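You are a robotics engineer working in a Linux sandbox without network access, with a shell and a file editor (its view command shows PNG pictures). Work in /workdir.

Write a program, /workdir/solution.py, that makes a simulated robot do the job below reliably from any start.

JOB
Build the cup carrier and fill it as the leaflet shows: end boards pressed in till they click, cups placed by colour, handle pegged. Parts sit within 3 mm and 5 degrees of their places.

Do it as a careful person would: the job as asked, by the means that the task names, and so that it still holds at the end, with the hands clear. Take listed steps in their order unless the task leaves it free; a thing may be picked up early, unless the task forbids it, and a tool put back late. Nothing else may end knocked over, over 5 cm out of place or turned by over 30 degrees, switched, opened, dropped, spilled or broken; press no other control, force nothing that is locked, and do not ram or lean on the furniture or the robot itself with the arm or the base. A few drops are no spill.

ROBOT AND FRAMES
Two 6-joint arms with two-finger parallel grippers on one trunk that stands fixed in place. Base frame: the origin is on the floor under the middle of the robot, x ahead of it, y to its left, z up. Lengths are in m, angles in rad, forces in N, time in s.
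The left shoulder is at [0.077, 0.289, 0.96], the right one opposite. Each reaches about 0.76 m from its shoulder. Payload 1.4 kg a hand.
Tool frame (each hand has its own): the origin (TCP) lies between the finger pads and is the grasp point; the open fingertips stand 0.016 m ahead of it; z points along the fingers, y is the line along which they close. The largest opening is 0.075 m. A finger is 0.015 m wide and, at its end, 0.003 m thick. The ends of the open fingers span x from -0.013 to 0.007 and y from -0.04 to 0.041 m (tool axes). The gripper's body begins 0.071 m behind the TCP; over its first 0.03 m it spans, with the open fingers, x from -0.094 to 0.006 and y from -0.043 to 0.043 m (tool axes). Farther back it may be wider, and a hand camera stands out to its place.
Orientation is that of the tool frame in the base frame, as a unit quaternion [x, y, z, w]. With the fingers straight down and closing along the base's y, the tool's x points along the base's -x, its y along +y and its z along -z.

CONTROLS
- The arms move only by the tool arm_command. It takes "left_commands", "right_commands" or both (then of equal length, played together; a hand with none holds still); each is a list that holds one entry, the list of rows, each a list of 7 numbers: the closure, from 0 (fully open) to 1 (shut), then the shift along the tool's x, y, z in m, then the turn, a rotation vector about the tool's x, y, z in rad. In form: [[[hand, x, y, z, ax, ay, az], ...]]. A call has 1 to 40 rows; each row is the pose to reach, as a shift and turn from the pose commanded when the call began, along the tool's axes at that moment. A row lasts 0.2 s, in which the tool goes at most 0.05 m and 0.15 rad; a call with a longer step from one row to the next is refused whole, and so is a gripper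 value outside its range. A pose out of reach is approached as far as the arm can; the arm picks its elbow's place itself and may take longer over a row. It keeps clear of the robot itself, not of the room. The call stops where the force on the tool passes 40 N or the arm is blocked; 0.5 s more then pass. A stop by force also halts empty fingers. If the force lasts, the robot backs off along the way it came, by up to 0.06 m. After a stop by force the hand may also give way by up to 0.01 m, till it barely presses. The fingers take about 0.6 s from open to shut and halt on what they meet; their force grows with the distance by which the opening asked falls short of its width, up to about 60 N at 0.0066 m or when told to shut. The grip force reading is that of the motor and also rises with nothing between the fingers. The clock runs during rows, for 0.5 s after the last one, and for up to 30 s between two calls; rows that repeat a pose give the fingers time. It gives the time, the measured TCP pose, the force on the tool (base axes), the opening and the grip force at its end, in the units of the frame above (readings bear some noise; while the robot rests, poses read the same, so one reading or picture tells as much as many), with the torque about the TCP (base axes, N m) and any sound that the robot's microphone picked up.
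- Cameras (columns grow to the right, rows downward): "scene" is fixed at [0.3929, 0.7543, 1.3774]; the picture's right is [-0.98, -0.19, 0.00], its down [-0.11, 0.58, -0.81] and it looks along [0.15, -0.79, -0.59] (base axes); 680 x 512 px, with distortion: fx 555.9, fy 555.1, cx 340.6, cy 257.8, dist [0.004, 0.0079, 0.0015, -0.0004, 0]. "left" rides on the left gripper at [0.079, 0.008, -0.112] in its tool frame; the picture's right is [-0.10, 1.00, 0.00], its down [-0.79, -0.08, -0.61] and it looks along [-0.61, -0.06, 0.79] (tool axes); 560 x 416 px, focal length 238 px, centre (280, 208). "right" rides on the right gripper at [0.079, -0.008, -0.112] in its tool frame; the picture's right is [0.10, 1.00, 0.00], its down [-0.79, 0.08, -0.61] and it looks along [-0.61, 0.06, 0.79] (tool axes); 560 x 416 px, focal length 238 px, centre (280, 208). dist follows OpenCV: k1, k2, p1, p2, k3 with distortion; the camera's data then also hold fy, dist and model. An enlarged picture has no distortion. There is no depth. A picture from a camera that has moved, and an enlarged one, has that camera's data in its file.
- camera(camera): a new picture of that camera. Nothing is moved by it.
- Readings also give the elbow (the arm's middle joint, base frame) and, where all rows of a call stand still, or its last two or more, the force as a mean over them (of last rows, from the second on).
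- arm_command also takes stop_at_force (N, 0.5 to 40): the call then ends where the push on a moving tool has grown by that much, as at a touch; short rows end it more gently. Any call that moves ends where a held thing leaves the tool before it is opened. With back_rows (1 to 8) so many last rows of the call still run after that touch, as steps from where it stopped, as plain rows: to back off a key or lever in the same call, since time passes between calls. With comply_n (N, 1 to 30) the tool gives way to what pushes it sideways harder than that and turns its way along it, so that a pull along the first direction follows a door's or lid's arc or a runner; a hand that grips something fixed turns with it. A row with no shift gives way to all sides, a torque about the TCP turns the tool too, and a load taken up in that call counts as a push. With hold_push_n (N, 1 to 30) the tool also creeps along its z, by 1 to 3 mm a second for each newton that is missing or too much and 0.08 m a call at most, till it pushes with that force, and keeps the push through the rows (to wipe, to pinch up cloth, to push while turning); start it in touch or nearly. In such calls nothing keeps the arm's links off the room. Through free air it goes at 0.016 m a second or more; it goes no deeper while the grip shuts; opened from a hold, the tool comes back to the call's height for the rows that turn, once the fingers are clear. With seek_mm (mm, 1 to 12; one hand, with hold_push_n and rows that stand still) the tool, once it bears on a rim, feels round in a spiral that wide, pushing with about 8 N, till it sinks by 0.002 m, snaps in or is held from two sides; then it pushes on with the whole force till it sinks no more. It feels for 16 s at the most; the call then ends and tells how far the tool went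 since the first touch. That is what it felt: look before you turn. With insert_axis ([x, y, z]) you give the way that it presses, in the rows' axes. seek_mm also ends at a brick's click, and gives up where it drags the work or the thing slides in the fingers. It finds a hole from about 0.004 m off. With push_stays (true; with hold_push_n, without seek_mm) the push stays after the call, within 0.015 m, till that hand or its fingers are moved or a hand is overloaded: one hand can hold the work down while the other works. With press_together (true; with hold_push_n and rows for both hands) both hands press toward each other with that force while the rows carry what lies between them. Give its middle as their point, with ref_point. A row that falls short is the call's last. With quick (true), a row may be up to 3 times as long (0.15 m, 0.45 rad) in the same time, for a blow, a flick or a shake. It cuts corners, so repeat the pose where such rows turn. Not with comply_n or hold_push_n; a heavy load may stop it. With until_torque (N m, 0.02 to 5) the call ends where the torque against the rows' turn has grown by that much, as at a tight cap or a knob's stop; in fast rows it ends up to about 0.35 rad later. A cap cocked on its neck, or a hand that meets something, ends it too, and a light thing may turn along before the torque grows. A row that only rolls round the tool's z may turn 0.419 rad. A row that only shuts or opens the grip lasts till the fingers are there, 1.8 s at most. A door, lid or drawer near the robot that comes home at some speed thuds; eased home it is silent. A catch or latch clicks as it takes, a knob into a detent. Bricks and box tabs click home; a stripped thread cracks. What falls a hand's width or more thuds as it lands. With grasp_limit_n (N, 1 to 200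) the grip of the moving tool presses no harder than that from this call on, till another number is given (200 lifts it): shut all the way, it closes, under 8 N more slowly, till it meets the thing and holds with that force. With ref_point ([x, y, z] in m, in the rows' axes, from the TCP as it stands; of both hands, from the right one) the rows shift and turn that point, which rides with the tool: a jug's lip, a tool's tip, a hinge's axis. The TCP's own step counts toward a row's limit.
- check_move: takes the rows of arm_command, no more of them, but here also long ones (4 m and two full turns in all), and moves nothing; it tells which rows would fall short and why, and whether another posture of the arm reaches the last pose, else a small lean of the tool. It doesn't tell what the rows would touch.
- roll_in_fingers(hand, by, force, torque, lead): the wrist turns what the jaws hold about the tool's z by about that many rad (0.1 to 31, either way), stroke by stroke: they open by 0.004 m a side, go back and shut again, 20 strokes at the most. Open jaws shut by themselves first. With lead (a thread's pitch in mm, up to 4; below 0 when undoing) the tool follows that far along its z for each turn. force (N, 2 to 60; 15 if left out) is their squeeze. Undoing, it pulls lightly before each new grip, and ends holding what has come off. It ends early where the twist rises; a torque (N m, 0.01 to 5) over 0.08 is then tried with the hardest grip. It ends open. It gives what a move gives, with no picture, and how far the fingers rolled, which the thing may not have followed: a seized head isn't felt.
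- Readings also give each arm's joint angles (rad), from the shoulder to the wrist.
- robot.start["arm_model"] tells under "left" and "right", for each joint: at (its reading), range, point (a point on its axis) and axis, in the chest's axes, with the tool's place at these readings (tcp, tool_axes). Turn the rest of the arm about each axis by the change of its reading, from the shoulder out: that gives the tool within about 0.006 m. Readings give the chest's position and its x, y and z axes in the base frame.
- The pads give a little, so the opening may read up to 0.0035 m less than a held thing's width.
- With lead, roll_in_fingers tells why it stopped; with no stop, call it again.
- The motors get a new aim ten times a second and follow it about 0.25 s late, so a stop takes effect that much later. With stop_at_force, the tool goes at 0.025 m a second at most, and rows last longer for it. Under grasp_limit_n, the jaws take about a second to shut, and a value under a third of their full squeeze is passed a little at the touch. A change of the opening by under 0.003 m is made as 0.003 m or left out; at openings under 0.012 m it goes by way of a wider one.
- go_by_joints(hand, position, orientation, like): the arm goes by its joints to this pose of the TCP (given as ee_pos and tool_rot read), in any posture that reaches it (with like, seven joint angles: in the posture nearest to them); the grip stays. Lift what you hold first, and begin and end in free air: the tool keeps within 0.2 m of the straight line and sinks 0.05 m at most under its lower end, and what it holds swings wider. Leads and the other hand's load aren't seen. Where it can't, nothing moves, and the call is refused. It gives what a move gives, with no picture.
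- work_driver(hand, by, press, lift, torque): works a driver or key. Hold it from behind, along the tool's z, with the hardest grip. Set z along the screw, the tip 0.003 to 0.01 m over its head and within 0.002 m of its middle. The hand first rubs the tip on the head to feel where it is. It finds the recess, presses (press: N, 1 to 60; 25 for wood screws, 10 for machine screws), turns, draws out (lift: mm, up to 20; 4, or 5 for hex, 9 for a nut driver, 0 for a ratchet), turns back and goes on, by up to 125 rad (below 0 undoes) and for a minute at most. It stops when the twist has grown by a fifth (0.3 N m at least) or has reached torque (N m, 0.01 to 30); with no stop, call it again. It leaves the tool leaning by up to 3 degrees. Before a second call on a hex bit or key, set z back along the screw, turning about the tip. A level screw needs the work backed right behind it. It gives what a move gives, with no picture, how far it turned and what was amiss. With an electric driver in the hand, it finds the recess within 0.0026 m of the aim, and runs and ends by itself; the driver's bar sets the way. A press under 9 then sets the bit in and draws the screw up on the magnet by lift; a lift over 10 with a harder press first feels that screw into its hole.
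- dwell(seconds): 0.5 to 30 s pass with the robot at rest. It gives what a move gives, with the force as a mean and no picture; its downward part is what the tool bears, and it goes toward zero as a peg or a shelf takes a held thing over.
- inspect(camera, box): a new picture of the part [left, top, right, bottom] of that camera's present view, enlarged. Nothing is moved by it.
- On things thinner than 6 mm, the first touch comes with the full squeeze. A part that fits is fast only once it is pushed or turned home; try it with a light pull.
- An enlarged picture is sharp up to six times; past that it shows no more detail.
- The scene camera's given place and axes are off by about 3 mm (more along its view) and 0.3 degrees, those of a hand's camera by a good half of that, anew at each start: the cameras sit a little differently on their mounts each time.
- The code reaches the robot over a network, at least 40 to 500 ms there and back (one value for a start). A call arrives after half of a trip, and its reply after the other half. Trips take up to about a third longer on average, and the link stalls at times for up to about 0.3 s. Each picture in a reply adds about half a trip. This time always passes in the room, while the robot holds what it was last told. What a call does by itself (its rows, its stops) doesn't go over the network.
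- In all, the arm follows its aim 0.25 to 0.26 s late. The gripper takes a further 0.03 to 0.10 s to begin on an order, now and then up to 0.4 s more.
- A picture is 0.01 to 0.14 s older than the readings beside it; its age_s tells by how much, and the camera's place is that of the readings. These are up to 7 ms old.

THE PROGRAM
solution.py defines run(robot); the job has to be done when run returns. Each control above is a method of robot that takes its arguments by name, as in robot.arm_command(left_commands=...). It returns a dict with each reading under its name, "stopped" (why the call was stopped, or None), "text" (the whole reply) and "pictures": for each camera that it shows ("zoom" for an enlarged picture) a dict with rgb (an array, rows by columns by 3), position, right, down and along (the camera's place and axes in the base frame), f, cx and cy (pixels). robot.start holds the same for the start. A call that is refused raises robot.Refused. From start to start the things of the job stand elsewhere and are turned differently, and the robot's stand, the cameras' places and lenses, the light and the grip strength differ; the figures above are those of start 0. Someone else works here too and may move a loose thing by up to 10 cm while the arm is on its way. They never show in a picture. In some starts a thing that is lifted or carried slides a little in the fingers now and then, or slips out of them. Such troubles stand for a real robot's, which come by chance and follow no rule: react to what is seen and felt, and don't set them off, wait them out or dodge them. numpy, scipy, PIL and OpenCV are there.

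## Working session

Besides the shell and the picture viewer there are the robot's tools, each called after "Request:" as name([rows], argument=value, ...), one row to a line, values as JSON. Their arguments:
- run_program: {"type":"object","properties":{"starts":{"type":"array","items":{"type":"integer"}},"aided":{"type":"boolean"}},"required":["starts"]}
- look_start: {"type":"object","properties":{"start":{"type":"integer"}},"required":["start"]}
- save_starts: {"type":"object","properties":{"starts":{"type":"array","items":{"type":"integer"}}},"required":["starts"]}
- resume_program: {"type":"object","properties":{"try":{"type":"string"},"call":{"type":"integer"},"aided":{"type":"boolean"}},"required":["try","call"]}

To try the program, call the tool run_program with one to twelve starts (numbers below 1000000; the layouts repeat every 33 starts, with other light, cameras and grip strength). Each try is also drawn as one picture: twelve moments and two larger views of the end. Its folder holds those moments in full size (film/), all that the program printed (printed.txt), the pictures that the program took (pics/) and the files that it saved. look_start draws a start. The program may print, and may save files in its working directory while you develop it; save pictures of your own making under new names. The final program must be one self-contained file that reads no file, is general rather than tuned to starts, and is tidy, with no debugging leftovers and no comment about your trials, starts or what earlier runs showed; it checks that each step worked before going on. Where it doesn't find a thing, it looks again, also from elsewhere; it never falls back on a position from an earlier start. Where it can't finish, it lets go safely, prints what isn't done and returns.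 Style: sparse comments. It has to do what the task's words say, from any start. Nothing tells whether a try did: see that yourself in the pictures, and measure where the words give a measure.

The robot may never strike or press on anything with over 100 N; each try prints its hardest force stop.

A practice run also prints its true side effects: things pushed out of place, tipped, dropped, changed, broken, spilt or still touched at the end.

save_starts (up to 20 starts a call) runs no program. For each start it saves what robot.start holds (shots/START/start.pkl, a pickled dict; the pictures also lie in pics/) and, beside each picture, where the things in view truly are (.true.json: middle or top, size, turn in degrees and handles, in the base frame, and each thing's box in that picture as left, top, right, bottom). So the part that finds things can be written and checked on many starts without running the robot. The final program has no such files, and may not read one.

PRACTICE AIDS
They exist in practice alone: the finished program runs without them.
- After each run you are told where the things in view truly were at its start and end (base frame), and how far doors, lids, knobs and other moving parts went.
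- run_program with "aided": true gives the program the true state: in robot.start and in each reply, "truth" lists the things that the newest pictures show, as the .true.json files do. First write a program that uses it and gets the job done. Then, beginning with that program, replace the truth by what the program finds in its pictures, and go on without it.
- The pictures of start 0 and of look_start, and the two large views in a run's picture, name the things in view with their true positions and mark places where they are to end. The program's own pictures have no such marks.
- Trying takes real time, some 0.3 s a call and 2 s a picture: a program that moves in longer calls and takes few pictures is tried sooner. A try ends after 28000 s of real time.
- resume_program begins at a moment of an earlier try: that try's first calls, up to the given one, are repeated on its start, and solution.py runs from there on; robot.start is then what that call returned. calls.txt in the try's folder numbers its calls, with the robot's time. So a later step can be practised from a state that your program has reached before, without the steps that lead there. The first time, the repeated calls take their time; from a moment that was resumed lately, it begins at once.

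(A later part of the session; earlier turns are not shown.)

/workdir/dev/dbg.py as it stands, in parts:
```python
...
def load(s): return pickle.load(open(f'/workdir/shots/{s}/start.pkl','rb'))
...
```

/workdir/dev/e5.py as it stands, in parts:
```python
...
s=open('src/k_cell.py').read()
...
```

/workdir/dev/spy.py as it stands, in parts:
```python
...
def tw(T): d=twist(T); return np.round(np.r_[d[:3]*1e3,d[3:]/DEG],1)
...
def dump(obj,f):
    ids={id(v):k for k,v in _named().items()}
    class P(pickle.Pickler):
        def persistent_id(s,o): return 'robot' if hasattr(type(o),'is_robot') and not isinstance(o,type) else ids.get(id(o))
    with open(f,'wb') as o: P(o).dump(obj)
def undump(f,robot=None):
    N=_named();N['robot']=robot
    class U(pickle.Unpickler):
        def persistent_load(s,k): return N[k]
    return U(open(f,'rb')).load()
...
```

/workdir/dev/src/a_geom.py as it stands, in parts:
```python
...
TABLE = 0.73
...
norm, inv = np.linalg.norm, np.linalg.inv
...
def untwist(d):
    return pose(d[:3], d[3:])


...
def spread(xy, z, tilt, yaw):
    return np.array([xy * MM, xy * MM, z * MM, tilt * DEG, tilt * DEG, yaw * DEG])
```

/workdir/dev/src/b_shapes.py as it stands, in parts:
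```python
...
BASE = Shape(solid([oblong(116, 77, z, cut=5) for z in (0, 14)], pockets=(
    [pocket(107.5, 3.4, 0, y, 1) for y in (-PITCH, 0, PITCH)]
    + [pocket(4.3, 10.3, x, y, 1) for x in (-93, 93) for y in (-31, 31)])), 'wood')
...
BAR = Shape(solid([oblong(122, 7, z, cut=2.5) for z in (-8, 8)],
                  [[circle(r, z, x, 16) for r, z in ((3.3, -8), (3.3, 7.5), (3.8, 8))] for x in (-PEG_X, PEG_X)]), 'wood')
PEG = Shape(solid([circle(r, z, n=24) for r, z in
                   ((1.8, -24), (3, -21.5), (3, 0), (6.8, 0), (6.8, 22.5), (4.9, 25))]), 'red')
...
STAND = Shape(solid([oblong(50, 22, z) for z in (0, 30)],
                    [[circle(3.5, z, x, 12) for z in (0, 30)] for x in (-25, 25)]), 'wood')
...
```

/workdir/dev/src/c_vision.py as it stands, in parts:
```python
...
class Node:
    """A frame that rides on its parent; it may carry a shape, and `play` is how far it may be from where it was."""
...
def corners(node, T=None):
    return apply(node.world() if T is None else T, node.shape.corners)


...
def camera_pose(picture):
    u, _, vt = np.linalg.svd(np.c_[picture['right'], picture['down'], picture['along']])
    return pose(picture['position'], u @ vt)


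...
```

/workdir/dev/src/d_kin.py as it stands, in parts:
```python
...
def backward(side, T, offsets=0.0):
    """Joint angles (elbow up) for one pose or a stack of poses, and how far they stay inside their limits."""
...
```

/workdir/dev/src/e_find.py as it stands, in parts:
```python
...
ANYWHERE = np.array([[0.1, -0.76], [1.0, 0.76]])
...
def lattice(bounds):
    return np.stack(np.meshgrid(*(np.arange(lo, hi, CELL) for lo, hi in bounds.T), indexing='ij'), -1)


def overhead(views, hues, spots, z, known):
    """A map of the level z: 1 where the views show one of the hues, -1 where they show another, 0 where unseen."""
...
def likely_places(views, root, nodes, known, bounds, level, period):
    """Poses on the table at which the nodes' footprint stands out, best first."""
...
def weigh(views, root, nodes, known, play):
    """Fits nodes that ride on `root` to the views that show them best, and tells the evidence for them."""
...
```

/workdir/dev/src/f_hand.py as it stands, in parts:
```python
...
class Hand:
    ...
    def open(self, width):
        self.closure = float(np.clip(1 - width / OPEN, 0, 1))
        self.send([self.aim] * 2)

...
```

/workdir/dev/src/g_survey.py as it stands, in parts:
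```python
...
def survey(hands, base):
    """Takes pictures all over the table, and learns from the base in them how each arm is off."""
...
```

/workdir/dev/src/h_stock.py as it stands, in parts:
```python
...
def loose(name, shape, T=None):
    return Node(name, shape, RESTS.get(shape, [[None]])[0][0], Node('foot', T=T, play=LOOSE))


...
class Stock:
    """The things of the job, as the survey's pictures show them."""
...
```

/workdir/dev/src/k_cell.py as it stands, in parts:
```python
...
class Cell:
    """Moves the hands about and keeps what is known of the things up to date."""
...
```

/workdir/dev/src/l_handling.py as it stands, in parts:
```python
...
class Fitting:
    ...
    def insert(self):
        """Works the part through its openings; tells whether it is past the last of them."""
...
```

```bash
cd /workdir/dev/src; cat m_job.py
```

```text
# ---------------------------------------------------------------- the job

DETOUR = 8
EASY, POOR = 4.5, 11


def unhandiness(places):
    """How badly the carrier stands for the steps to come: it is best near the robot, and crosswise."""
    x, y, askew = places[..., 0, 3], places[..., 1, 3], np.arcsin(np.minimum(abs(places[..., 0, 0]), 1))
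    return 40 * np.maximum(x - 0.38, 0) + 20 * abs(y) + 5 * np.maximum(askew - 0.25, 0)


def hooks(bearing, side):
    """Poses, in the bar's axes, of shut fingers behind its end, and how poor a hold each of them has."""
    hull = hull_at(0)
    for heading, lean, roll in itertools.product(range(-45, 46, 15), (10, 20, 30, 37, 43, 48, 53, 57), (0, -50, 50, -70, 70)):
        tool = hanging(0, 0, 0, bearing + heading, lean) @ turn(z=roll * DEG)
        X = apply(tool, hull)
        for bite, behind in ((0.013, 0.015), (0.007, 0.011)):
            tips = X[X[:, 2] < X[:, 2].min() + bite]
            if norm(tips[:, :2], axis=1).max() < 0.05:
                x, y, _ = tips[np.argmin(side * tips[:, 1])]
                yield (shift(-0.103 - x, side * behind - y, 0.008 - bite - X[:, 2].min()) @ tool,
                       8 * tool[1, 2] ** 2 + abs(roll) / 30 + 400 * (0.013 - bite))


def pushers(X, middle, way):
    """Poses of shut fingers just behind a part that has the points X, and how poorly each of them would push it."""
    lane = X[abs((X - middle) @ np.cross(EZ, way)) < 0.008]
    rear = lane[lane @ way < (lane @ way).min() + 0.012]
    hull, tools, costs = hull_at(0), [], []
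    for heading, lean, roll in itertools.product(range(-120, 121, 20), (0, 15, 30, 45), range(-90, 91, 30)):
        tool = hanging(0, 0, 0, heading, lean) @ turn(z=roll * DEG)
        H = apply(tool, hull)
        tip = H[H[:, 2].argmin()]
        for low in {rear[:, 2].min() + MM, max(rear[:, 2].min() + MM, rear[:, 2].max() - 0.008)}:
            front = max(H[H[:, 2] < tip[2] + rear[:, 2].max() - low] - tip, key=way.dot, default=np.zeros(3))
            spot = middle + way * ((rear - middle) @ way).min() - way * (0.01 + front @ way)
            tools.append(pose(np.r_[spot[:2], low] - tip) @ tool)
            costs.append(150 * norm(front[:2]) + 60 * (low - rear[:, 2].min()) + 2 * (1 - abs(tool[:3, 1] @ way)))
    return np.array(tools), np.array(costs)


class Job(Handling):
    def __init__(self, robot):
        super().__init__(robot)
        self.steps, self.lost, self.off, self.drags = [], [], {}, 0
        self.troubles, self.mends, self.rakes = Counter(), Counter(), Counter()

    def begin(self):
        base = Node('base', BASE)
        views = survey(self.hands, base) or survey(self.hands, base)
        if not views:
            raise Failed('the base was not found')
        self.base = loose('base', BASE, base.T)
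        stock = Stock(views, self.base)
        self.things, self.stock, self.bounds = stock.things, stock.all, stock.bounds
        self.steps = [stock.plates[:3], stock.plates[3:5], stock.plates[5:], stock.cups, [stock.bar], stock.pegs]
        self.cups, self.bar, self.pegs = stock.cups, stock.bar, stock.pegs

    def host(self, shape):
        return self.bar if shape is PEG else self.base

    def fitted(self, part):
        return part.chain()[-1] is self.base.parent

    def vacant(self, shape):
        taken = [n.world()[:3, 3] for n in self.family(self.base) if n.shape is shape]
        host = self.host(shape)
        frame = host.world() if self.fitted(host) else self.base.world() @ PLACES[BAR][0]
        return [T for T in frame @ np.array(PLACES[shape]) if all(norm(T[:3, 3] - p) > 0.015 for p in taken)]

    def picks(self, part):
        for hand in self.hands:
            if hand.load is part:
                return {(hand, hand.grasp): Option(part.world(), None, 0)}
        return reach(self.spaces(part), part.shape, [part.world()])

    def puts(self, part):
        return reach(self.spaces(part), part.shape, self.vacant(part.shape), True)

    def prospects(self, places, parts, picks):
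        """For each place of the carrier, what it would cost to fill each seat of these parts."""
        to_base, costs = inv(self.base.world()), []
        around = tree_of(*(apply(to_base, n.dots()) for n in self.family(self.base)))
        for shape in dict.fromkeys(part.shape for part in parts):
            keys = [(hand, grasp) for hand in self.hands for grasp in KINDS[shape].grasps if grasp.fitting]
            partners = {key: DETOUR for key in keys if shape in RESTS}
            for part, key in itertools.product(parts, keys):
                if part.shape is shape and key in picks[part]:
                    partners[key] = min(partners.get(key, np.inf), picks[part][key].cost)
            costs += [outlook(places, shape, to_base @ T, partners, around) for T in self.vacant(shape)]
        return np.minimum(costs, 30)

    def plan_drag(self, parts, picks):
        """A way to slide the carrier to where the parts go in more easily, if that is worth it."""
        carrier, start, next_up = self.family(self.base), self.base.parent.T, parts
        filled, ahead = any(n in carrier for n in self.cups), parts[0].shape in (LONG, CROSS, END)
        if parts[0] in self.cups and not filled:
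            parts = parts + [n for n in (self.bar, *self.pegs) if n in self.things]
            picks = {**picks, **{n: self.picks(n) for n in parts if n not in picks}}

        def hindrance():
            return 20 * (not self.puts(parts[0])) + 20 * (not any(map(self.picks, next_up)))

        def rate(places):
            return self.prospects(places, parts, picks).sum(0) + ahead * unhandiness(places)

        costs = self.prospects(start[None], parts, picks)[:, 0]
        now = costs.sum() + hindrance()
        easy = costs.max() < 14 and now < EASY * len(parts) and ahead * unhandiness(start) < 4
        if easy or filled and now < costs.sum() + 1 and costs.max() < 20:
            return None
        return self.best_drag(rate, hindrance, now + ahead * unhandiness(start) - 2.5 - 0.15 * len(carrier))

    def plan_way(self, part, lane):
        """A way to slide the carrier clear of a part and of the points that an arm passes on its way there."""
        def rate(places):
            gaps = tree.query(np.einsum('pij,kj->pki', places[:, :3, :3], body) + places[:, None, :3, 3], 1, 0, 2, 0.03)[0]
            return unhandiness(places) + 1000 * np.maximum(0.025 - gaps.min(1), 0)

        start, tree = self.base.parent.T, tree_of(lane, part.dots())
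        body = apply(inv(start), np.vstack([n.dots()[::17] for n in self.family(self.base)]))
        beside = norm(apply(inv(start), part.dots())[:, :2] / BASE.hi[:2], np.inf, axis=1).min() > 1.02
        return self.best_drag(rate, lambda: 0, rate(start[None])[0] - 1) if beside else None

    def best_drag(self, rate, hindrance, limit):
        """The drag that costs least, if under the limit: by `rate` for a place, and `hindrance` once there."""
        carrier, foot = self.family(self.base), self.base.parent
        handles = [n for n in carrier if n.shape is END] or [n for n in carrier if n.shape is LONG]
        start, outline = foot.T, sparse(BASE.dots, 0.012)
        floor = Floor([n for n in self.things if n not in carrier], self.bounds)
        least = min(0.012, floor.room(start[None], outline)[0] - 2 * MM)
        yaws = yaw_of(start) + np.arange(-105, 106, 15) * DEG
        places = floor.places([[0.32, -0.12], [0.58, 0.13]], 0.02, yaws, outline, 0.014)
        if not handles or not len(places):
            return None
        moves = np.array([twist(inv(start) @ T) for T in places])
        costs = rate(places) + 4 * norm(moves[:, :2], axis=1) + 0.4 * abs(moves[:, 5])
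        grips = [(handle, *key, pick) for handle in handles
                 for key, pick in reach(self.spaces(handle), handle.shape, [handle.world()]).items() if key[1].fitting]
        spaces, best = {hand: self.space(hand, carrier, False) for hand in self.hands}, (limit, None)
        for k in np.argsort(costs):
            if costs[k] > best[0] - 0.5:
                break
            stations = np.array([between(start, places[k], s) for s in np.linspace(0, 1, 13)])
            if floor.room(stations, outline).min() < least:
                continue
            ways = []
            for handle, hand, grasp, pick in grips:
                tools = stations @ inv(start) @ pick.part @ grasp.T
                joints, cost = awkwardness(hand, np.vstack([tools, [shift(z=HOVER) @ tools[-1]]]))
                ways.append((costs[k] + 0.3 * (cost + pick.cost + grasp.cost), joints,
                             (handle, hand, grasp, pick, stations)))
            for cost, joints, plan in sorted(ways, key=first):
                if cost < best[0] and spaces[plan[1]].passes(joints[::3], hull_at(plan[2].width), 0.012):
                    foot.T = places[k]
                    best = min(best, (cost + hindrance(), plan), key=first)
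                    foot.T = start
                    break
        spy('drag', round(limit, 1), round(best[0], 1), best[1] and (tw(start), tw(best[1][-1][-1]), best[1][0].name, best[1][1].name))  #DBG
        return best[1]

    def plan_relay(self, part, picks, puts, shunned=None):
        """A spot on the table to which one grasp can bring the part and from which another can put it in."""
        if part.shape not in RESTS or not picks or not puts:
            return np.inf, None, None, None, None
        rest = RESTS[part.shape][0][0]
        yaws = np.arange(0, max(RESTS[part.shape][0][2], 1), 20) * DEG
        floor = Floor([n for n in self.things if n is not part], self.bounds)
        places = floor.places([[0.22, -0.52], [0.62, 0.53]], 0.03, yaws, sparse(apply(rest, part.shape.dots), 0.015), 0.025)
        costs = sum(outlook(places, part.shape, rest, {key: o.cost for key, o in ends.items()}) for ends in (picks, puts))
        costs = costs + 3 * norm(places[:, :2, 3] - part.middle()[:2], axis=1)
        if shunned:
            costs[tree_of(shunned.dots()).query(places[:, :3, 3])[0] < 0.17] = np.inf
        spaces, best, tried = self.spaces(part), (np.inf, None, None, None, None), []
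        for k in np.argsort(costs):
            if costs[k] > best[0] - 1 or costs[k] == np.inf or len(tried) > 40:
                break
            if all(norm(places[k] - T) > 0.05 for T in tried):
                tried.append(places[k])
                there = reach(spaces, part.shape, [places[k] @ rest], only={*picks, *puts})
                cost, *plan = pair(picks, there)
                best = min(best, (cost + pair(there, puts)[0], *plan), key=first)
        return best

    def plan_handover(self, giver):
        """A pose in which to hold a part out, and the grasp with which the other hand takes it there."""
        part, taker, puts = giver.load, self.other(giver), self.puts(giver.load)
        kind, hold = KINDS[part.shape], inv(part.world()) @ giver.tool.T
        random, backs = np.random.default_rng(self.troubles.total()), np.array([shift(z=-k * 0.04) for k in range(3)])
        poses = np.tile(np.eye(4), (30000, 1, 1))
        poses[:, :3, :3] = Rotation.from_quat(random.normal(size=(len(poses), 4))).as_matrix()
        poses[:, :3, 3] = random.uniform([0.3, -0.1, 0.88], [0.52, 0.1, 1.05], (len(poses), 3))
        poses = poses @ pose(-part.shape.centre)
        giving, costs = awkwardness(giver, poses[:, None] @ hold @ backs[:2])
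        poses, giving, costs = (a[np.argsort(costs)[:2500]] for a in (poses, giving, costs))
        fingers, plans = tree_of(apply(hold, hull_at(giver.grasp.wide))), []
        for grasp, spin in itertools.product(kind.grasps + kind.odd_grasps[2::16], kind.turns[::len(kind.turns) // 8 or 1]):
            gap = min(nearest(fingers, apply(spin @ grasp.T @ back, hull_at(grasp.wide))) for back in backs[:2])
            if gap > 0.014:
                taking, total = awkwardness(taker, poses[:, None] @ spin @ grasp.T @ backs)
                total += costs + grasp.cost + tightness(gap - 0.008)
                total += puts[taker, grasp].cost if (taker, grasp) in puts else 2 * DETOUR + 3 * (not grasp.fitting)
                plans += [(total[k], giving[k], grasp, spin, taking[k]) for k in np.argsort(total)[:25]]
        near, clear = self.space(taker, [part], False), self.space(giver, shy=False)
        for cost, joints, grasp, spin, taking in sorted(plans, key=first)[:1500]:
            hull, load = hull_at(grasp.wide), np.vstack([hull_at(giver.grasp.wide), apply(inv(hold), part.shape.dots)])
            near.other, near.shyness = tree_of(*(n.dots() for n in giver.ghost(joints[0]))), 0
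            if (cost < np.inf and near.apart(taking[-1], hull) > 0.029 and clear.gap(joints[0], load) > 0.025
                    and min(near.gap(q, hull) for q in taking) > 0.013):
                spy('handover', round(cost, 1), tw(grasp.T), joints[0], taking[0])  #DBG
                return joints[0], grasp, spin, taking[-1]
        return None

    def plan_rake(self, bar):
        """A stroke of shut fingers that swings one end of a far bar toward the robot."""
        if bar is not self.bar or bar in self.fallen:
            return None
        floor, outline = Floor([n for n in self.things if n is not bar], self.bounds), sparse(BAR.dots, 0.01)
        spaces, hull, best = self.spaces(bar), hull_at(0), (np.inf, None)
        for space, T, angle in itertools.product(spaces, alike(BAR, [bar.world()]), (15, 28, 42)):
            hand = space.hand
            shoulder = apply(inv(T), hand.limbs[0].T[:3, 3])
            side = -np.sign(shoulder[1])
            swings = [T @ shift(x=0.05) @ turn(z=side * a * DEG) @ shift(x=-0.05) for a in np.linspace(0, angle, 5)]
            if floor.room(np.array(swings[1:]), outline).min() < 0.006:
                continue
            after = min([12] + [o.cost + key[1].cost for key, o in reach(spaces, BAR, swings[-1:]).items()])
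            after += 25 * norm(apply(swings[-1], [-0.1, 0, 0]) - hand.limbs[0].T[:3, 3])
            for tool, cost in hooks(math.atan2(-shoulder[1], -0.1 - shoulder[0]) / DEG, side):
                tools = [pose((S @ tool)[:3, 3], (T @ tool)[:3, :3]) for S in swings]
                away = shift(*(side * 0.012 * swings[-1][:3, 1])) @ tools[-1]
                joints, strain = awkwardness(hand, np.array([shift(z=HOVER) @ tools[0], *tools, away, shift(z=HOVER) @ away]))
                if cost + strain + after < best[0] and min(space.gap(q, hull, 0) for q in joints) > 0.008:
                    best = cost + strain + after, (hand, joints, swings[-1])
        spy('rake', round(best[0], 1), best[1] and (tw(bar.world()), tw(best[1][2]), best[1][0].name, best[1][1][1]))  #DBG
        return best[1]

    def shift_carrier(self, plan):
        self.drags += 1
        self.drag(*plan)
        if any(map(self.fitted, self.cups)):
            self.touch_up()

    def put(self, hand, option, seat):
        self.make_room(hand, option.joints)
        fit_in(self, hand.load, hand, hand.grasp, seat)
< truncated lines 249-266 >
        tops = np.vstack([apply(n.world(), n.shape.dots[n.shape.facing[:, 2] > 0.9][::15])
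                          for n in carrier if n.shape.hue != 'wood'])
        hands = [hand for hand in self.hands if self.watch(hand, tops, [self.other(hand).q])] or self.hands
        self.look([(hand, np.vstack([corners(n) for n in carrier])) for hand in hands], self.base)
        self.off = {n: norm(misfit(n), axis=1).max() for n in carrier[1:]}
        spy('review', [(n.name, round(d / MM, 1)) for n, d in self.off.items()])  #DBG

    def mend(self, parts):
        """Sets right the first of the parts that a closer look finds off its place; tells whether there was one."""
        for part in parts:
            part = self.pegs[0] if part is self.bar and self.fitted(self.pegs[0]) else part
            self.mends[part] += 1
            if self.mends[part] <= 4 and self.set_right(part):
                return True
        return False

    def touch_up(self):
        self.review()
        while self.mend([n for n in self.off if self.off[n] > KINDS[n.shape].leeway + 0.2 * MM]):
            self.review()

    def count(self, trouble):
        """How often a trouble has come since the last part went in."""
        key = trouble, sum(map(len, self.left()))
        self.troubles[key] += 1
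        if self.troubles[key] > 6:
            raise Failed(f'{trouble}, time and again')
        return self.troubles[key]

    def renew_hold(self, hand, anyhow=True):
        """Gets another grasp on a held part, by way of the table or of the other hand."""
        part = hand.load
        goes = self.count(f'the {part.name} is held amiss')
        *_, option = self.plan_relay(part, self.picks(part), self.puts(part))
        if option:
            self.set_down(hand, option)
        elif goes != 4 and (plan := self.plan_handover(hand)):
            self.hand_over(hand, *plan)
        elif anyhow:
            self.put_aside(hand)
            raise Upset(f'the {part.name} had to be put aside', part)

    def any_hold(self, part):
        """The best (cost, hand, grasp, pick) by which a part can be taken at all."""
        kind = KINDS[part.shape]
        for grasps, without in ((kind.grasps, [part]), (kind.close_grasps, [part]), (kind.odd_grasps, [])):
            if picks := reach(self.spaces(*without), part.shape, [part.world()], grasps=grasps):
                return min(((key[1].cost + pick.cost, *key, pick) for key, pick in picks.items()), key=first)
        return np.inf, None, None, None

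    def plan_push(self, part, way, far):
        """The best (cost, hand, joints) with which shut fingers push a part so far along a level way."""
        tools, costs = pushers(part.dots(), part.middle(), way)
        steps = [HOVER * EZ, *np.outer(np.linspace(0, far + 0.01, 5), way), far * way, far * way + HOVER * EZ]
        plans, hull = [], hull_at(0)
        for space, shy in zip(self.spaces(part), self.spaces()):
            joints, strain = awkwardness(space.hand, np.array([pose(step) for step in steps]) @ tools[:, None])
            for k in np.argsort(costs + strain)[:min(60, np.isfinite(strain).sum())]:
                if min(shy.gap(q, hull, 0) for q in joints[k, :2]) > 0.006:
                    gap = min(space.gap(q, hull, 0) for q in joints[k])
                    plans.append((costs[k] + strain[k] + tightness(gap), space.hand, joints[k]))
        return min(plans, key=first, default=(np.inf, None, None))

    def plan_nudge(self, part, limit):
        """A push that takes a loose part to where the cost of taking it is under the limit."""
        others, X, foot = [n for n in self.things if n is not part], part.dots(), part.parent
        relief, tree, start, best = Relief(others), tree_of(*(n.dots() for n in others)), foot.T, (limit, None)
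        for angle, far in itertools.product(range(0, 360, 45), (0.035, 0.07)):
            way = turn(z=yaw_of(part.world()) + angle * DEG)[:3, 0]
            moved = X + np.linspace(0, far, 8)[:, None, None] * way
            sunk, middle = (relief.under(moved) < -3 * MM).mean(1), (part.middle() + far * way)[:2]
            if sunk.max() > sunk[0] + 0.015 or min(*(middle - self.bounds[0]), *(self.bounds[1] - middle)) < 0.05:
                continue
            cost, hand, joints = self.plan_push(part, way, far)
            cost = 0.3 * cost + 15 * far + 30 * max(norm(abs(middle) - [0.06, 0.3]) - 0.5, 0)
            if cost < best[0]:
                foot.T = pose(far * way) @ start
                cost += min(self.any_hold(part)[0], 30 - 300 * np.minimum(tree.query(moved[-1])[0], 0.04).mean())
                spy('nudge', angle, far, round(cost, 1), hand.name)  #DBG
                best = min(best, (cost, (hand, joints, part.world())), key=first)
                foot.T = start
        return best[1]

    def blocker(self, part):
        """A peg, or else the carrier, that keeps a part from being taken or raked, and the points that the arm passes."""
        things, pegs = self.things, [n for n in self.pegs if n in self.things and not self.fitted(n) and n is not part]
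        try:
            for node in sorted(pegs, key=lambda n: norm(n.middle() - part.middle())) + [self.base]:
                self.things = [n for n in self.things if n not in self.family(node)]
                cost, hand, _, pick = self.any_hold(part)
                if way := (hand, pick.joints) if cost < POOR else self.plan_rake(part):
                    return node, np.vstack([n.dots() for q in way[1] for n in way[0].ghost(q)])
            return None, None
        finally:
            self.things = things

    def clear_way(self, part):
        """Moves what keeps the hands from a part; tells whether there was such a thing."""
        node, lane = self.blocker(part)
        if node is self.base and self.drags < 3 and (plan := self.plan_way(part, lane)):
            self.shift_carrier(plan)
            return True
        if node in self.pegs:
            self.count('a peg lies in the way')
            _, hand, grasp, pick, put = self.plan_relay(node, self.picks(node), self.puts(node), part)
            if hand:
                self.take(node, hand, grasp, pick)
                self.set_down(hand, put)
                return True
        return False

    def rake(self, part):
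        """Tells whether a stroke was made; strokes that get the bar nowhere are given up for the time being."""
        stand = round(100 * norm(part.middle()[:2])), sum(map(len, self.left()))
        self.rakes[stand] += 1
        if plan := self.rakes[stand] < 5 and self.plan_rake(part):
            self.sweep(part, *plan)
        return bool(plan)

    def fetch(self, parts):
        """Where the parts lie badly, one is raked nearer, given room, pushed into the open or taken in any way at all."""
        holds = {part: self.any_hold(part) for part in parts}
        part = min(holds, key=lambda p: holds[p][0])
        cost, hand, grasp, pick = holds[part]
        spy('SALVAGE', part.name, cost, hand and (hand.name, tw(grasp.T), pick.gap, pick.cost))  #DBG
        if self.rake(part) or cost > POOR and self.clear_way(part):
            return
        cost += 4 * self.missed[part]
        if cost > POOR and self.family(part) == [part] and (plan := self.plan_nudge(part, cost)):
            self.count(f'the {part.name} lies badly')
            self.sweep(part, *plan)
        elif hand:
            self.take(part, hand, grasp, pick)
        else:
            raise Failed(f'the {part.name} is out of reach')

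    def beyond_reach(self, part):
        keys = dict.fromkeys(itertools.product(self.hands, KINDS[part.shape].grasps), 0)
        return outlook(part.parent.T[None], part.shape, part.T, keys)[0] == np.inf

    def choose(self, picks, puts):
        """The part to go on with, the plan for it, and whether that leads straight to its seat."""
        plans = {part: pair(picks[part], puts[part]) for part in picks}
        part = min(plans, key=lambda p: plans[p][0] + 5 * (p.shape.hue == 'white'))
        best = part, plans[part], True
        for p in picks if plans[part][0] > 11 else ():
            relay = self.plan_relay(p, picks[p], puts[p])
            if relay[0] + 1 < best[1][0]:
                best = p, relay, False
        return best

    def advance(self, parts):
        """Does the next thing that brings one of these parts nearer to its seat."""
        held = [hand.load for hand in self.hands if hand.load]
        if not any(part in self.things for part in parts):
            self.find_again(parts[0])
        parts = [part for part in parts if part in self.things]
        urgent = held or [part for part in parts if part in self.fallen]
        bar_is_loose = self.bar in self.things and self.family(self.bar) == [self.bar]
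        if not urgent and bar_is_loose and self.beyond_reach(self.bar) and self.rake(self.bar):
            return None
        picks = {part: self.picks(part) for part in urgent or parts}
        if not any(picks.values()):
            return self.fetch(picks)
        if not urgent and self.drags < 4 and (plan := self.plan_drag(parts, picks)):
            return self.shift_carrier(plan)
        puts = {part: self.puts(part) for part in picks}
        part, (cost, hand, grasp, pick, put), direct = self.choose(picks, puts)
        if hand is None or part not in parts:
            if held:
                return self.renew_hold(next(iter(picks[part]))[0])
            if not puts[part] and not urgent:
                raise Failed(f'the place of the {part.name} is out of reach')
            return self.fetch(picks)
        spy('PLAN', part.name, hand.name, direct, round(cost, 1), tw(grasp.T), pick.gap, put.gap, put.joints[0])  #DBG
        host = self.host(part.shape)
        seat = seated(inv(host.world()) @ put.part, host, KINDS[part.shape].play)
        if not held:
            self.take(part, hand, grasp, pick)
        if direct:
            self.put(hand, put, seat)
            if part in self.cups and all(map(self.fitted, self.cups)):
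                self.touch_up()
        else:
            self.set_down(hand, put)

    def recover(self, upset):
        """Notes what is lost; where the same trouble keeps coming, the hands make a fresh start."""
        goes = self.count(str(upset))
        if upset.lost and goes >= upset.patience:
            self.lost.append(upset.lost)
        for hand in self.hands:
            if hand.load in self.lost:
                self.empty(hand)
            elif goes > 1 and not hand.load:
                self.park(hand)
        for hand in self.hands:
            if hand.load and goes in (2, 4) and not self.lost and not isinstance(upset, Slid):
                self.renew_hold(hand, goes > 2)

    def left(self):
        return [[part for part in step if not self.fitted(part)] for step in self.steps]

    def proceed(self):
        """Does one more thing; tells whether that was the last."""
        while self.lost:
            self.find_again(self.lost[0])
            self.lost = [n for n in self.lost if n is not self.lost[0]]
        proud = [n for n in self.family(self.base)[1:] if -(misfit(n) @ KINDS[n.shape].way).mean() > 2.5 * MM]
        if not any(hand.load for hand in self.hands) and self.mend(proud):
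            return False
        if parts := next(filter(None, self.left()), None):
            self.advance(parts)
        else:
            self.touch_up()
        return not parts

    def work(self):
        upset = None
        for _ in range(130):
            checkpoint(self)  #DBG
            try:
                if upset:
                    upset, last = None, upset
                    self.recover(last)
                if self.proceed():
                    return
            except Upset as trouble:
                print(trouble)
                spy('UPSET', trouble)  #DBG
                upset = trouble
        raise Failed('it takes too many goes')

    def put_aside(self, hand):
        """Lays what a hand still holds on a free spot of the table, as low as it can, and lets go."""
        others = [n for n in self.things if n is not hand.load]
        floor, space, plans = Floor(others, self.bounds), self.space(hand, shy=False), []
        X, hull = apply(inv(hand.tool.T), hand.load.dots()), hull_at(hand.grasp.wide)
        tilts = [hanging(0, 0, 0, heading, lean) @ turn(z=roll * DEG) for heading, lean, roll
                 in itertools.product(range(-90, 91, 30), (0, 25, 50, 70), range(-90, 91, 45))]
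        for bonus, tilt in [(5, pose(r=hand.tool.T[:3, :3]))] + [(0, tilt) for tilt in tilts]:
            low, outline = min(apply(tilt, X)[:, 2].min(), apply(tilt, hull)[:, 2].min() - 6 * MM), sparse(apply(tilt, X), 0.02)
            places = floor.places([[0.25, -0.5], [0.6, 0.5]], 0.04, [0], outline, 0.025)
            tools = places @ shift(z=-low) @ tilt
            joints, cost = awkwardness(hand, np.stack([tools, shift(z=HOVER) @ tools], 1))
            cost += 100 * (apply(tilt, X)[:, 2].mean() - low) - 80 * floor.room(places, outline) - bonus
            plans += [(cost[k], joints[k], tools[k]) for k in np.argsort(cost)[:3] if cost[k] < np.inf]
        with contextlib.suppress(Upset):
            self.park(self.other(hand))
        for _, joints, tool in sorted(plans, key=first)[:30]:
            if space.gap(joints[0], hull, 0) > 0.01 and self.try_travel(hand, joints[1]):
                break
        else:
            tool = shift(z=-Relief(others).under(apply(hand.tool.T, np.vstack([X, hull]))).min()) @ hand.tool.T
        hand.slide(tool, 0.2)
        self.empty(hand)

    def finish(self, reviewed):
        """Leaves the hands empty and clear, and says what isn't done."""
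        for hand, tidy in itertools.product(self.hands, (self.put_aside, self.empty, self.park)):
            try:
                if hand.load or tidy == self.park:
                    tidy(hand)
            except (Failed, hand.robot.Refused) as trouble:
                print(trouble)
        missing = [part for parts in self.left() for part in parts]
        faults = {'not put in': [part.name for part in missing] if self.steps else ['everything'],
                  'not clicked in': [n.name for n in self.things if n.shape is END and n not in (*self.clicked, *missing)],
                  'off its place': [f'{part.name} by {d / MM:.1f} mm' for part, d in self.off.items() if d > 3 * MM]}
        for fault, names in faults.items():
            if names:
                print(f'{fault}:', ', '.join(names))
        if not any(faults.values()):
            print('the carrier is built, filled and pegged' if reviewed else 'the last check is not done')

    def empty(self, hand):
        set_free(hand.load)
        self.let_go(hand, min(OPEN, hand.grasp.width + 0.02))


def run(robot):
    job = Job(robot)
    try:
        job.begin()
        job.work()
    except (Failed, robot.Refused) as trouble:
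        print('giving up:', trouble)
        job.finish(False)
    else:
        job.finish(True)
```

```bash
cd /workdir/dev; cat > surv.py <<'E'
# replays the survey of a run from its pictures; caches the calibrated views in /workdir/surveys
from dbg import *
import os
def pic(f):
    p=json.load(open(f[:-4]+'.json'));p['rgb']=cv2.imread(f)[...,::-1].copy();return p
MOUNT={'left':untwist(np.array([.0787,.0075,-.1125,-.4957,-.5476,1.6009])),'right':untwist(np.array([.0793,-.0077,-.1127,-.5332,-.4833,1.4155]))}
class Fake:
    is_robot=True
    def __init__(s,r):
        s.r=r;s.p={h:[f for f in sorted(glob.glob(f'{r}/pics/*_{h}.png'))][:8] for h in MOUNT}
        s.start={'pictures':{}}
        for h in MOUNT:
            p=pic(s.p[h].pop(0));s.start['pictures'][h]=p;s.start.update(s.reading(h,p))
    def reading(s,h,p):
        T=camera_pose(p)@inv(MOUNT[h]);q=backward(1 if h=='left' else -1,T)[0]
        return {h+'_joint angles':np.insert(q,2,0),h+'_ee_pos':T[:3,3],h+'_tool_rot':Rotation.from_matrix(T[:3,:3]).as_quat(),h+'_grip_width':.075,h+'_ft_force':[0,0,0]}
    def go_by_joints(s,hand,position,like,orientation):
        if abs(abs(position[1])-.48)<1e-3 or not s.p[hand]:
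            return {hand+'_joint angles':like,hand+'_ee_pos':position,hand+'_tool_rot':orientation,hand+'_grip_width':.075,hand+'_ft_force':[0,0,0]}
        return s.reading(hand,pic(s.p[hand][0]))
    def camera(s,camera): return {'pictures':{camera:pic(s.p[camera].pop(0))}}
def views_of(n):
    f=f'/workdir/surveys/{n}.pkl'
    if not os.path.exists(f):
        R=Fake(sorted(glob.glob(f'/workdir/runs/*_start{n}'))[-1]);c=Cell(R);base=Node('base',BASE)
        views=survey(c.hands,base)
        for v in views: v.tones={}
        os.makedirs('/workdir/surveys',exist_ok=True);dump((views,base.T),f)
    return undump(f)
if __name__=='__main__':
    for n in sys.argv[1:]:
        print('==',n);views,T=views_of(n);s=Stock(views,loose('base',BASE,T));print(s.bounds.ravel())
E
OMP_NUM_THREADS=1 python surv.py 87
```

```text
== 87
  . calibration [1.4 1.3 1.  0.8] 12
  . calibration [2.9 1.7 3.4 2.7 1.7 2.5 2.2 1.9 2.6 2.1 1.5 1.3 2.1 1. ] 34
  . calibration [2.8 1.7 3.4 2.7 1.8 2.5 2.  1.6 2.4 1.8 1.4 1.4 1.9 2.1] 36
  . rack 0.71 [0.4901 0.3165 0.74  ]
  . leaflet 1.67 [ 0.8732 -0.0388  0.8625]
  . green cup 0.84 [ 0.4447 -0.2645  0.766 ]
  . green cup 0.83 [ 0.5245 -0.2826  0.766 ]
  . blue cup 0.77 [ 0.743  -0.2647  0.766 ]
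  . blue cup 0.71 [ 0.5007 -0.141   0.766 ]
  . white cup 0.86 [ 0.6365 -0.1476  0.766 ]
  . white cup 0.85 [ 0.4088 -0.3763  0.766 ]
  . handle bar 0.86 [ 0.7384 -0.0323  0.738 ]
  . peg block 0.84 [ 0.5393 -0.3517  0.745 ]
  . peg 0.8 [ 0.6365 -0.3877  0.7368]
  . peg 0.76 [ 0.4766 -0.3567  0.7368]
[ 0.358 -0.51   0.996  0.542]
```

```bash
cd /workdir/dev; cat > t100.py <<'E'
from surv import *
job,_=undump('../runs/034_start87/ck0032.pkl');print(job.bounds.ravel())
views,T=views_of(87)
known=[n for n in job.things if n.shape not in(BAR,STAND,PEG)]
for b in (job.bounds,np.array([[.358,-.51],[.996,.542]])):
    bar=loose('bar',BAR)
    for P in itertools.islice(likely_places(views,bar.parent,[bar],known,b,.012,math.pi),12):
        bar.parent.T=P;print(tw(P),round(weigh(views,bar.parent,[bar],known,spread(8,0,0,8)),2),tw(bar.parent.T))
    print()
spots=lattice(ANYWHERE)
a=overhead(views,['wood'],spots,TABLE+.012,[n for n in known if n.shape.hue=='wood' or corners(n)[:,2].max()>TABLE+.012]);c=overhead(views,['cloth'],spots,TABLE,[])
cv2.imwrite('v/a.png',np.vstack([(127+127*x[::-1,::-1]).clip(0,255) for x in(a,c)]).astype(np.uint8))
E
OMP_NUM_THREADS=1 python t100.py; grep -n "bar" ../runs/034_start87/log.txt | head -40 | cut -c1-200
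```

```text
[ 0.364 -0.51   0.998  0.542]
[742.  -32.  730.    0.    0.  101.1] 0.86 [738.4 -32.3 730.   -0.   -0.  101.5]
[614. 540. 730.   0.   0.   0.] 0.36 [611.3 544.3 730.    0.   -0.    1.3]
[592. 540. 730.   0.   0.   0.] 0.43 [586.8 544.7 730.    0.    0.    1.3]
[578. 540. 730.   0.   0.   0.] 0.43 [577.9 544.2 730.    0.   -0.    1.3]
[480. 540. 730.   0.   0.   0.] 0.45 [476.3 542.2 730.    0.   -0.    1.2]
[628. 540. 730.   0.   0.   0.] 0.35 [624.6 544.6 730.    0.   -0.    1.3]
[564. 540. 730.   0.   0.   0.] 0.45 [560.5 543.8 730.    0.   -0.    1.4]
[494. 540. 730.   0.   0.   0.] 0.45 [491.7 542.3 730.    0.   -0.    1.2]
[550. 540. 730.   0.   0.   0.] 0.45 [548.6 543.9 730.    0.    0.    1.4]
[508. 540. 730.   0.   0.   0.] 0.46 [503.8 542.7 730.    0.    0.    1.3]
[534. 540. 730.   0.   0.   0.] 0.46 [525.6 543.2 730.    0.   -0.    1.3]
[642. 540. 730.   0.   0.   0.] 0.35 [639.  544.6 730.    0.   -0.    1.2]

[ 358.  -348.   730.     0.     0.    90.6] 0.57 [ 358.9 -349.6  730.    -0.    -0.    91.1]
[ 358.  -372.   730.     0.     0.    90.6] 0.58 [ 359.4 -373.2  730.    -0.     0.    91.2]
[ 358.  -334.   730.     0.     0.    90.6] 0.56 [ 359.9 -336.4  730.     0.     0.    91.1]
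[742.  -32.  730.    0.    0.  101.1] 0.86 [738.4 -32.3 730.   -0.   -0.  101.5]
[ 358.  -316.   730.     0.     0.    90.6] 0.57 [ 359.8 -320.1  730.     0.     0.    91.1]
[ 358.  -386.   730.     0.     0.    90.6] 0.57 [ 359.9 -387.8  730.    -0.    -0.    91.2]
[ 358.  -302.   730.     0.     0.    90.6] 0.57 [ 359.4 -303.6  730.     0.     0.    91. ]
[ 358.  -288.   730.     0.     0.    90.6] 0.58 [ 359.3 -292.4  730.     0.     0.    91. ]
[614. 540. 730.   0.   0.   0.] 0.36 [611.3 544.3 730.    0.   -0.    1.3]
[592. 540. 730.   0.   0.   0.] 0.43 [586.8 544.7 730.    0.    0.    1.3]
[578. 540. 730.   0.   0.   0.] 0.43 [577.9 544.2 730.    0.   -0.    1.3]
[ 358.  -274.   730.     0.     0.    90.6] 0.59 [ 358.9 -272.7  730.     0.     0.    91. ]

12:32 31s handle bar 0.46 [0.4835 0.542  0.738 ]
552:712 1336s PLAN handle bar left True 8.7 [-116.4    0.    11.3    0.   145.     0. ] 0.022500001117080504 0.004312178700821524 [ 0.2837  0.4945  1.6571  0.701   0.9691 -1.2079]
558:724 1363s UPSET the handle bar was missed
560:724 1363s PLAN handle bar left True 8.8 [-116.4    0.    11.3    0.   145.     0. ] 0.02249999917543466 0.0043121787008214155 [ 0.2776  0.4987  1.6454  0.7177  0.9636 -1.2133]
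566:734 1378s UPSET the handle bar was missed
570:737 1387s again handle bar 1 0.66 [0.4497 0.5478 0.738 ]
572:739 1390s again handle bar 2 0.63 [0.4546 0.5464 0.738 ]
574:741 1396s again handle bar 3 0.63 [0.4546 0.5464 0.738 ]
578:743 1404s again handle bar 4 0.63 [0.4546 0.5464 0.738 ]
579:743 1404s PLAN handle bar left True 8.7 [-116.4    0.    11.3    0.   145.     0. ] 0.022499999983607633 0.00431217870082143 [ 0.284   0.4946  1.6613  0.6967  0.9723 -1.2081]
585:754 1425s UPSET the handle bar was missed
588:756 1428s again handle bar 1 0.71 [0.4488 0.5475 0.738 ]
590:758 1432s again handle bar 2 0.64 [0.4539 0.5455 0.738 ]
592:760 1437s again handle bar 3 0.64 [0.4539 0.5455 0.738 ]
596:762 1446s again handle bar 4 0.64 [0.4539 0.5455 0.738 ]
597:762 1446s PLAN handle bar left True 8.7 [-116.4    0.    11.3    0.   145.     0. ] 0.02250000000351593 0.00431217870082143 [ 0.284   0.4946  1.6613  0.6967  0.9723 -1.2081]
603:773 1467s UPSET the handle bar was missed
606:775 1471s again handle bar 1 0.66 [0.4437 0.5453 0.738 ]
608:777 1474s again handle bar 2 0.64 [0.4526 0.5445 0.738 ]
610:779 1479s again handle bar 3 0.64 [0.4526 0.5445 0.738 ]
614:781 1488s again handle bar 4 0.64 [0.4526 0.5445 0.738 ]
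615:781 1488s PLAN handle bar left True 8.7 [-116.4    0.    11.3    0.   145.     0. ] 0.022499999936921755 0.00431217870082143 [ 0.284   0.4946  1.6613  0.6967  0.9723 -1.2081]
621:793 1511s UPSET the handle bar was missed
624:795 1514s again handle bar 1 0.72 [0.4486 0.5445 0.738 ]
626:797 1517s again handle bar 2 0.64 [0.4548 0.5438 0.738 ]
628:799 1523s again handle bar 3 0.64 [0.4548 0.5438 0.738 ]
632:801 1531s again handle bar 4 0.64 [0.4548 0.5438 0.738 ]
633:801 1531s PLAN handle bar left True 8.7 [-116.4    0.    11.3    0.   145.     0. ] 0.02250000001327923 0.00431217870082143 [ 0.284   0.4946  1.6613  0.6967  0.9723 -1.2081]
639:812 1553s UPSET the handle bar was missed
642:814 1556s again handle bar 1 0.69 [0.4544 0.5443 0.738 ]
644:816 1559s again handle bar 2 0.65 [0.4536 0.5438 0.738 ]
646:818 1565s again handle bar 3 0.65 [0.4536 0.5438 0.738 ]
647:818 1565s PLAN handle bar left True 8.7 [-116.4    0.    11.3    0.   145.     0. ] 0.022500000004955556 0.00431217870082143 [ 0.284   0.4946  1.6613  0.6967  0.9723 -1.2081]
653:829 1584s UPSET the handle bar was missed
```

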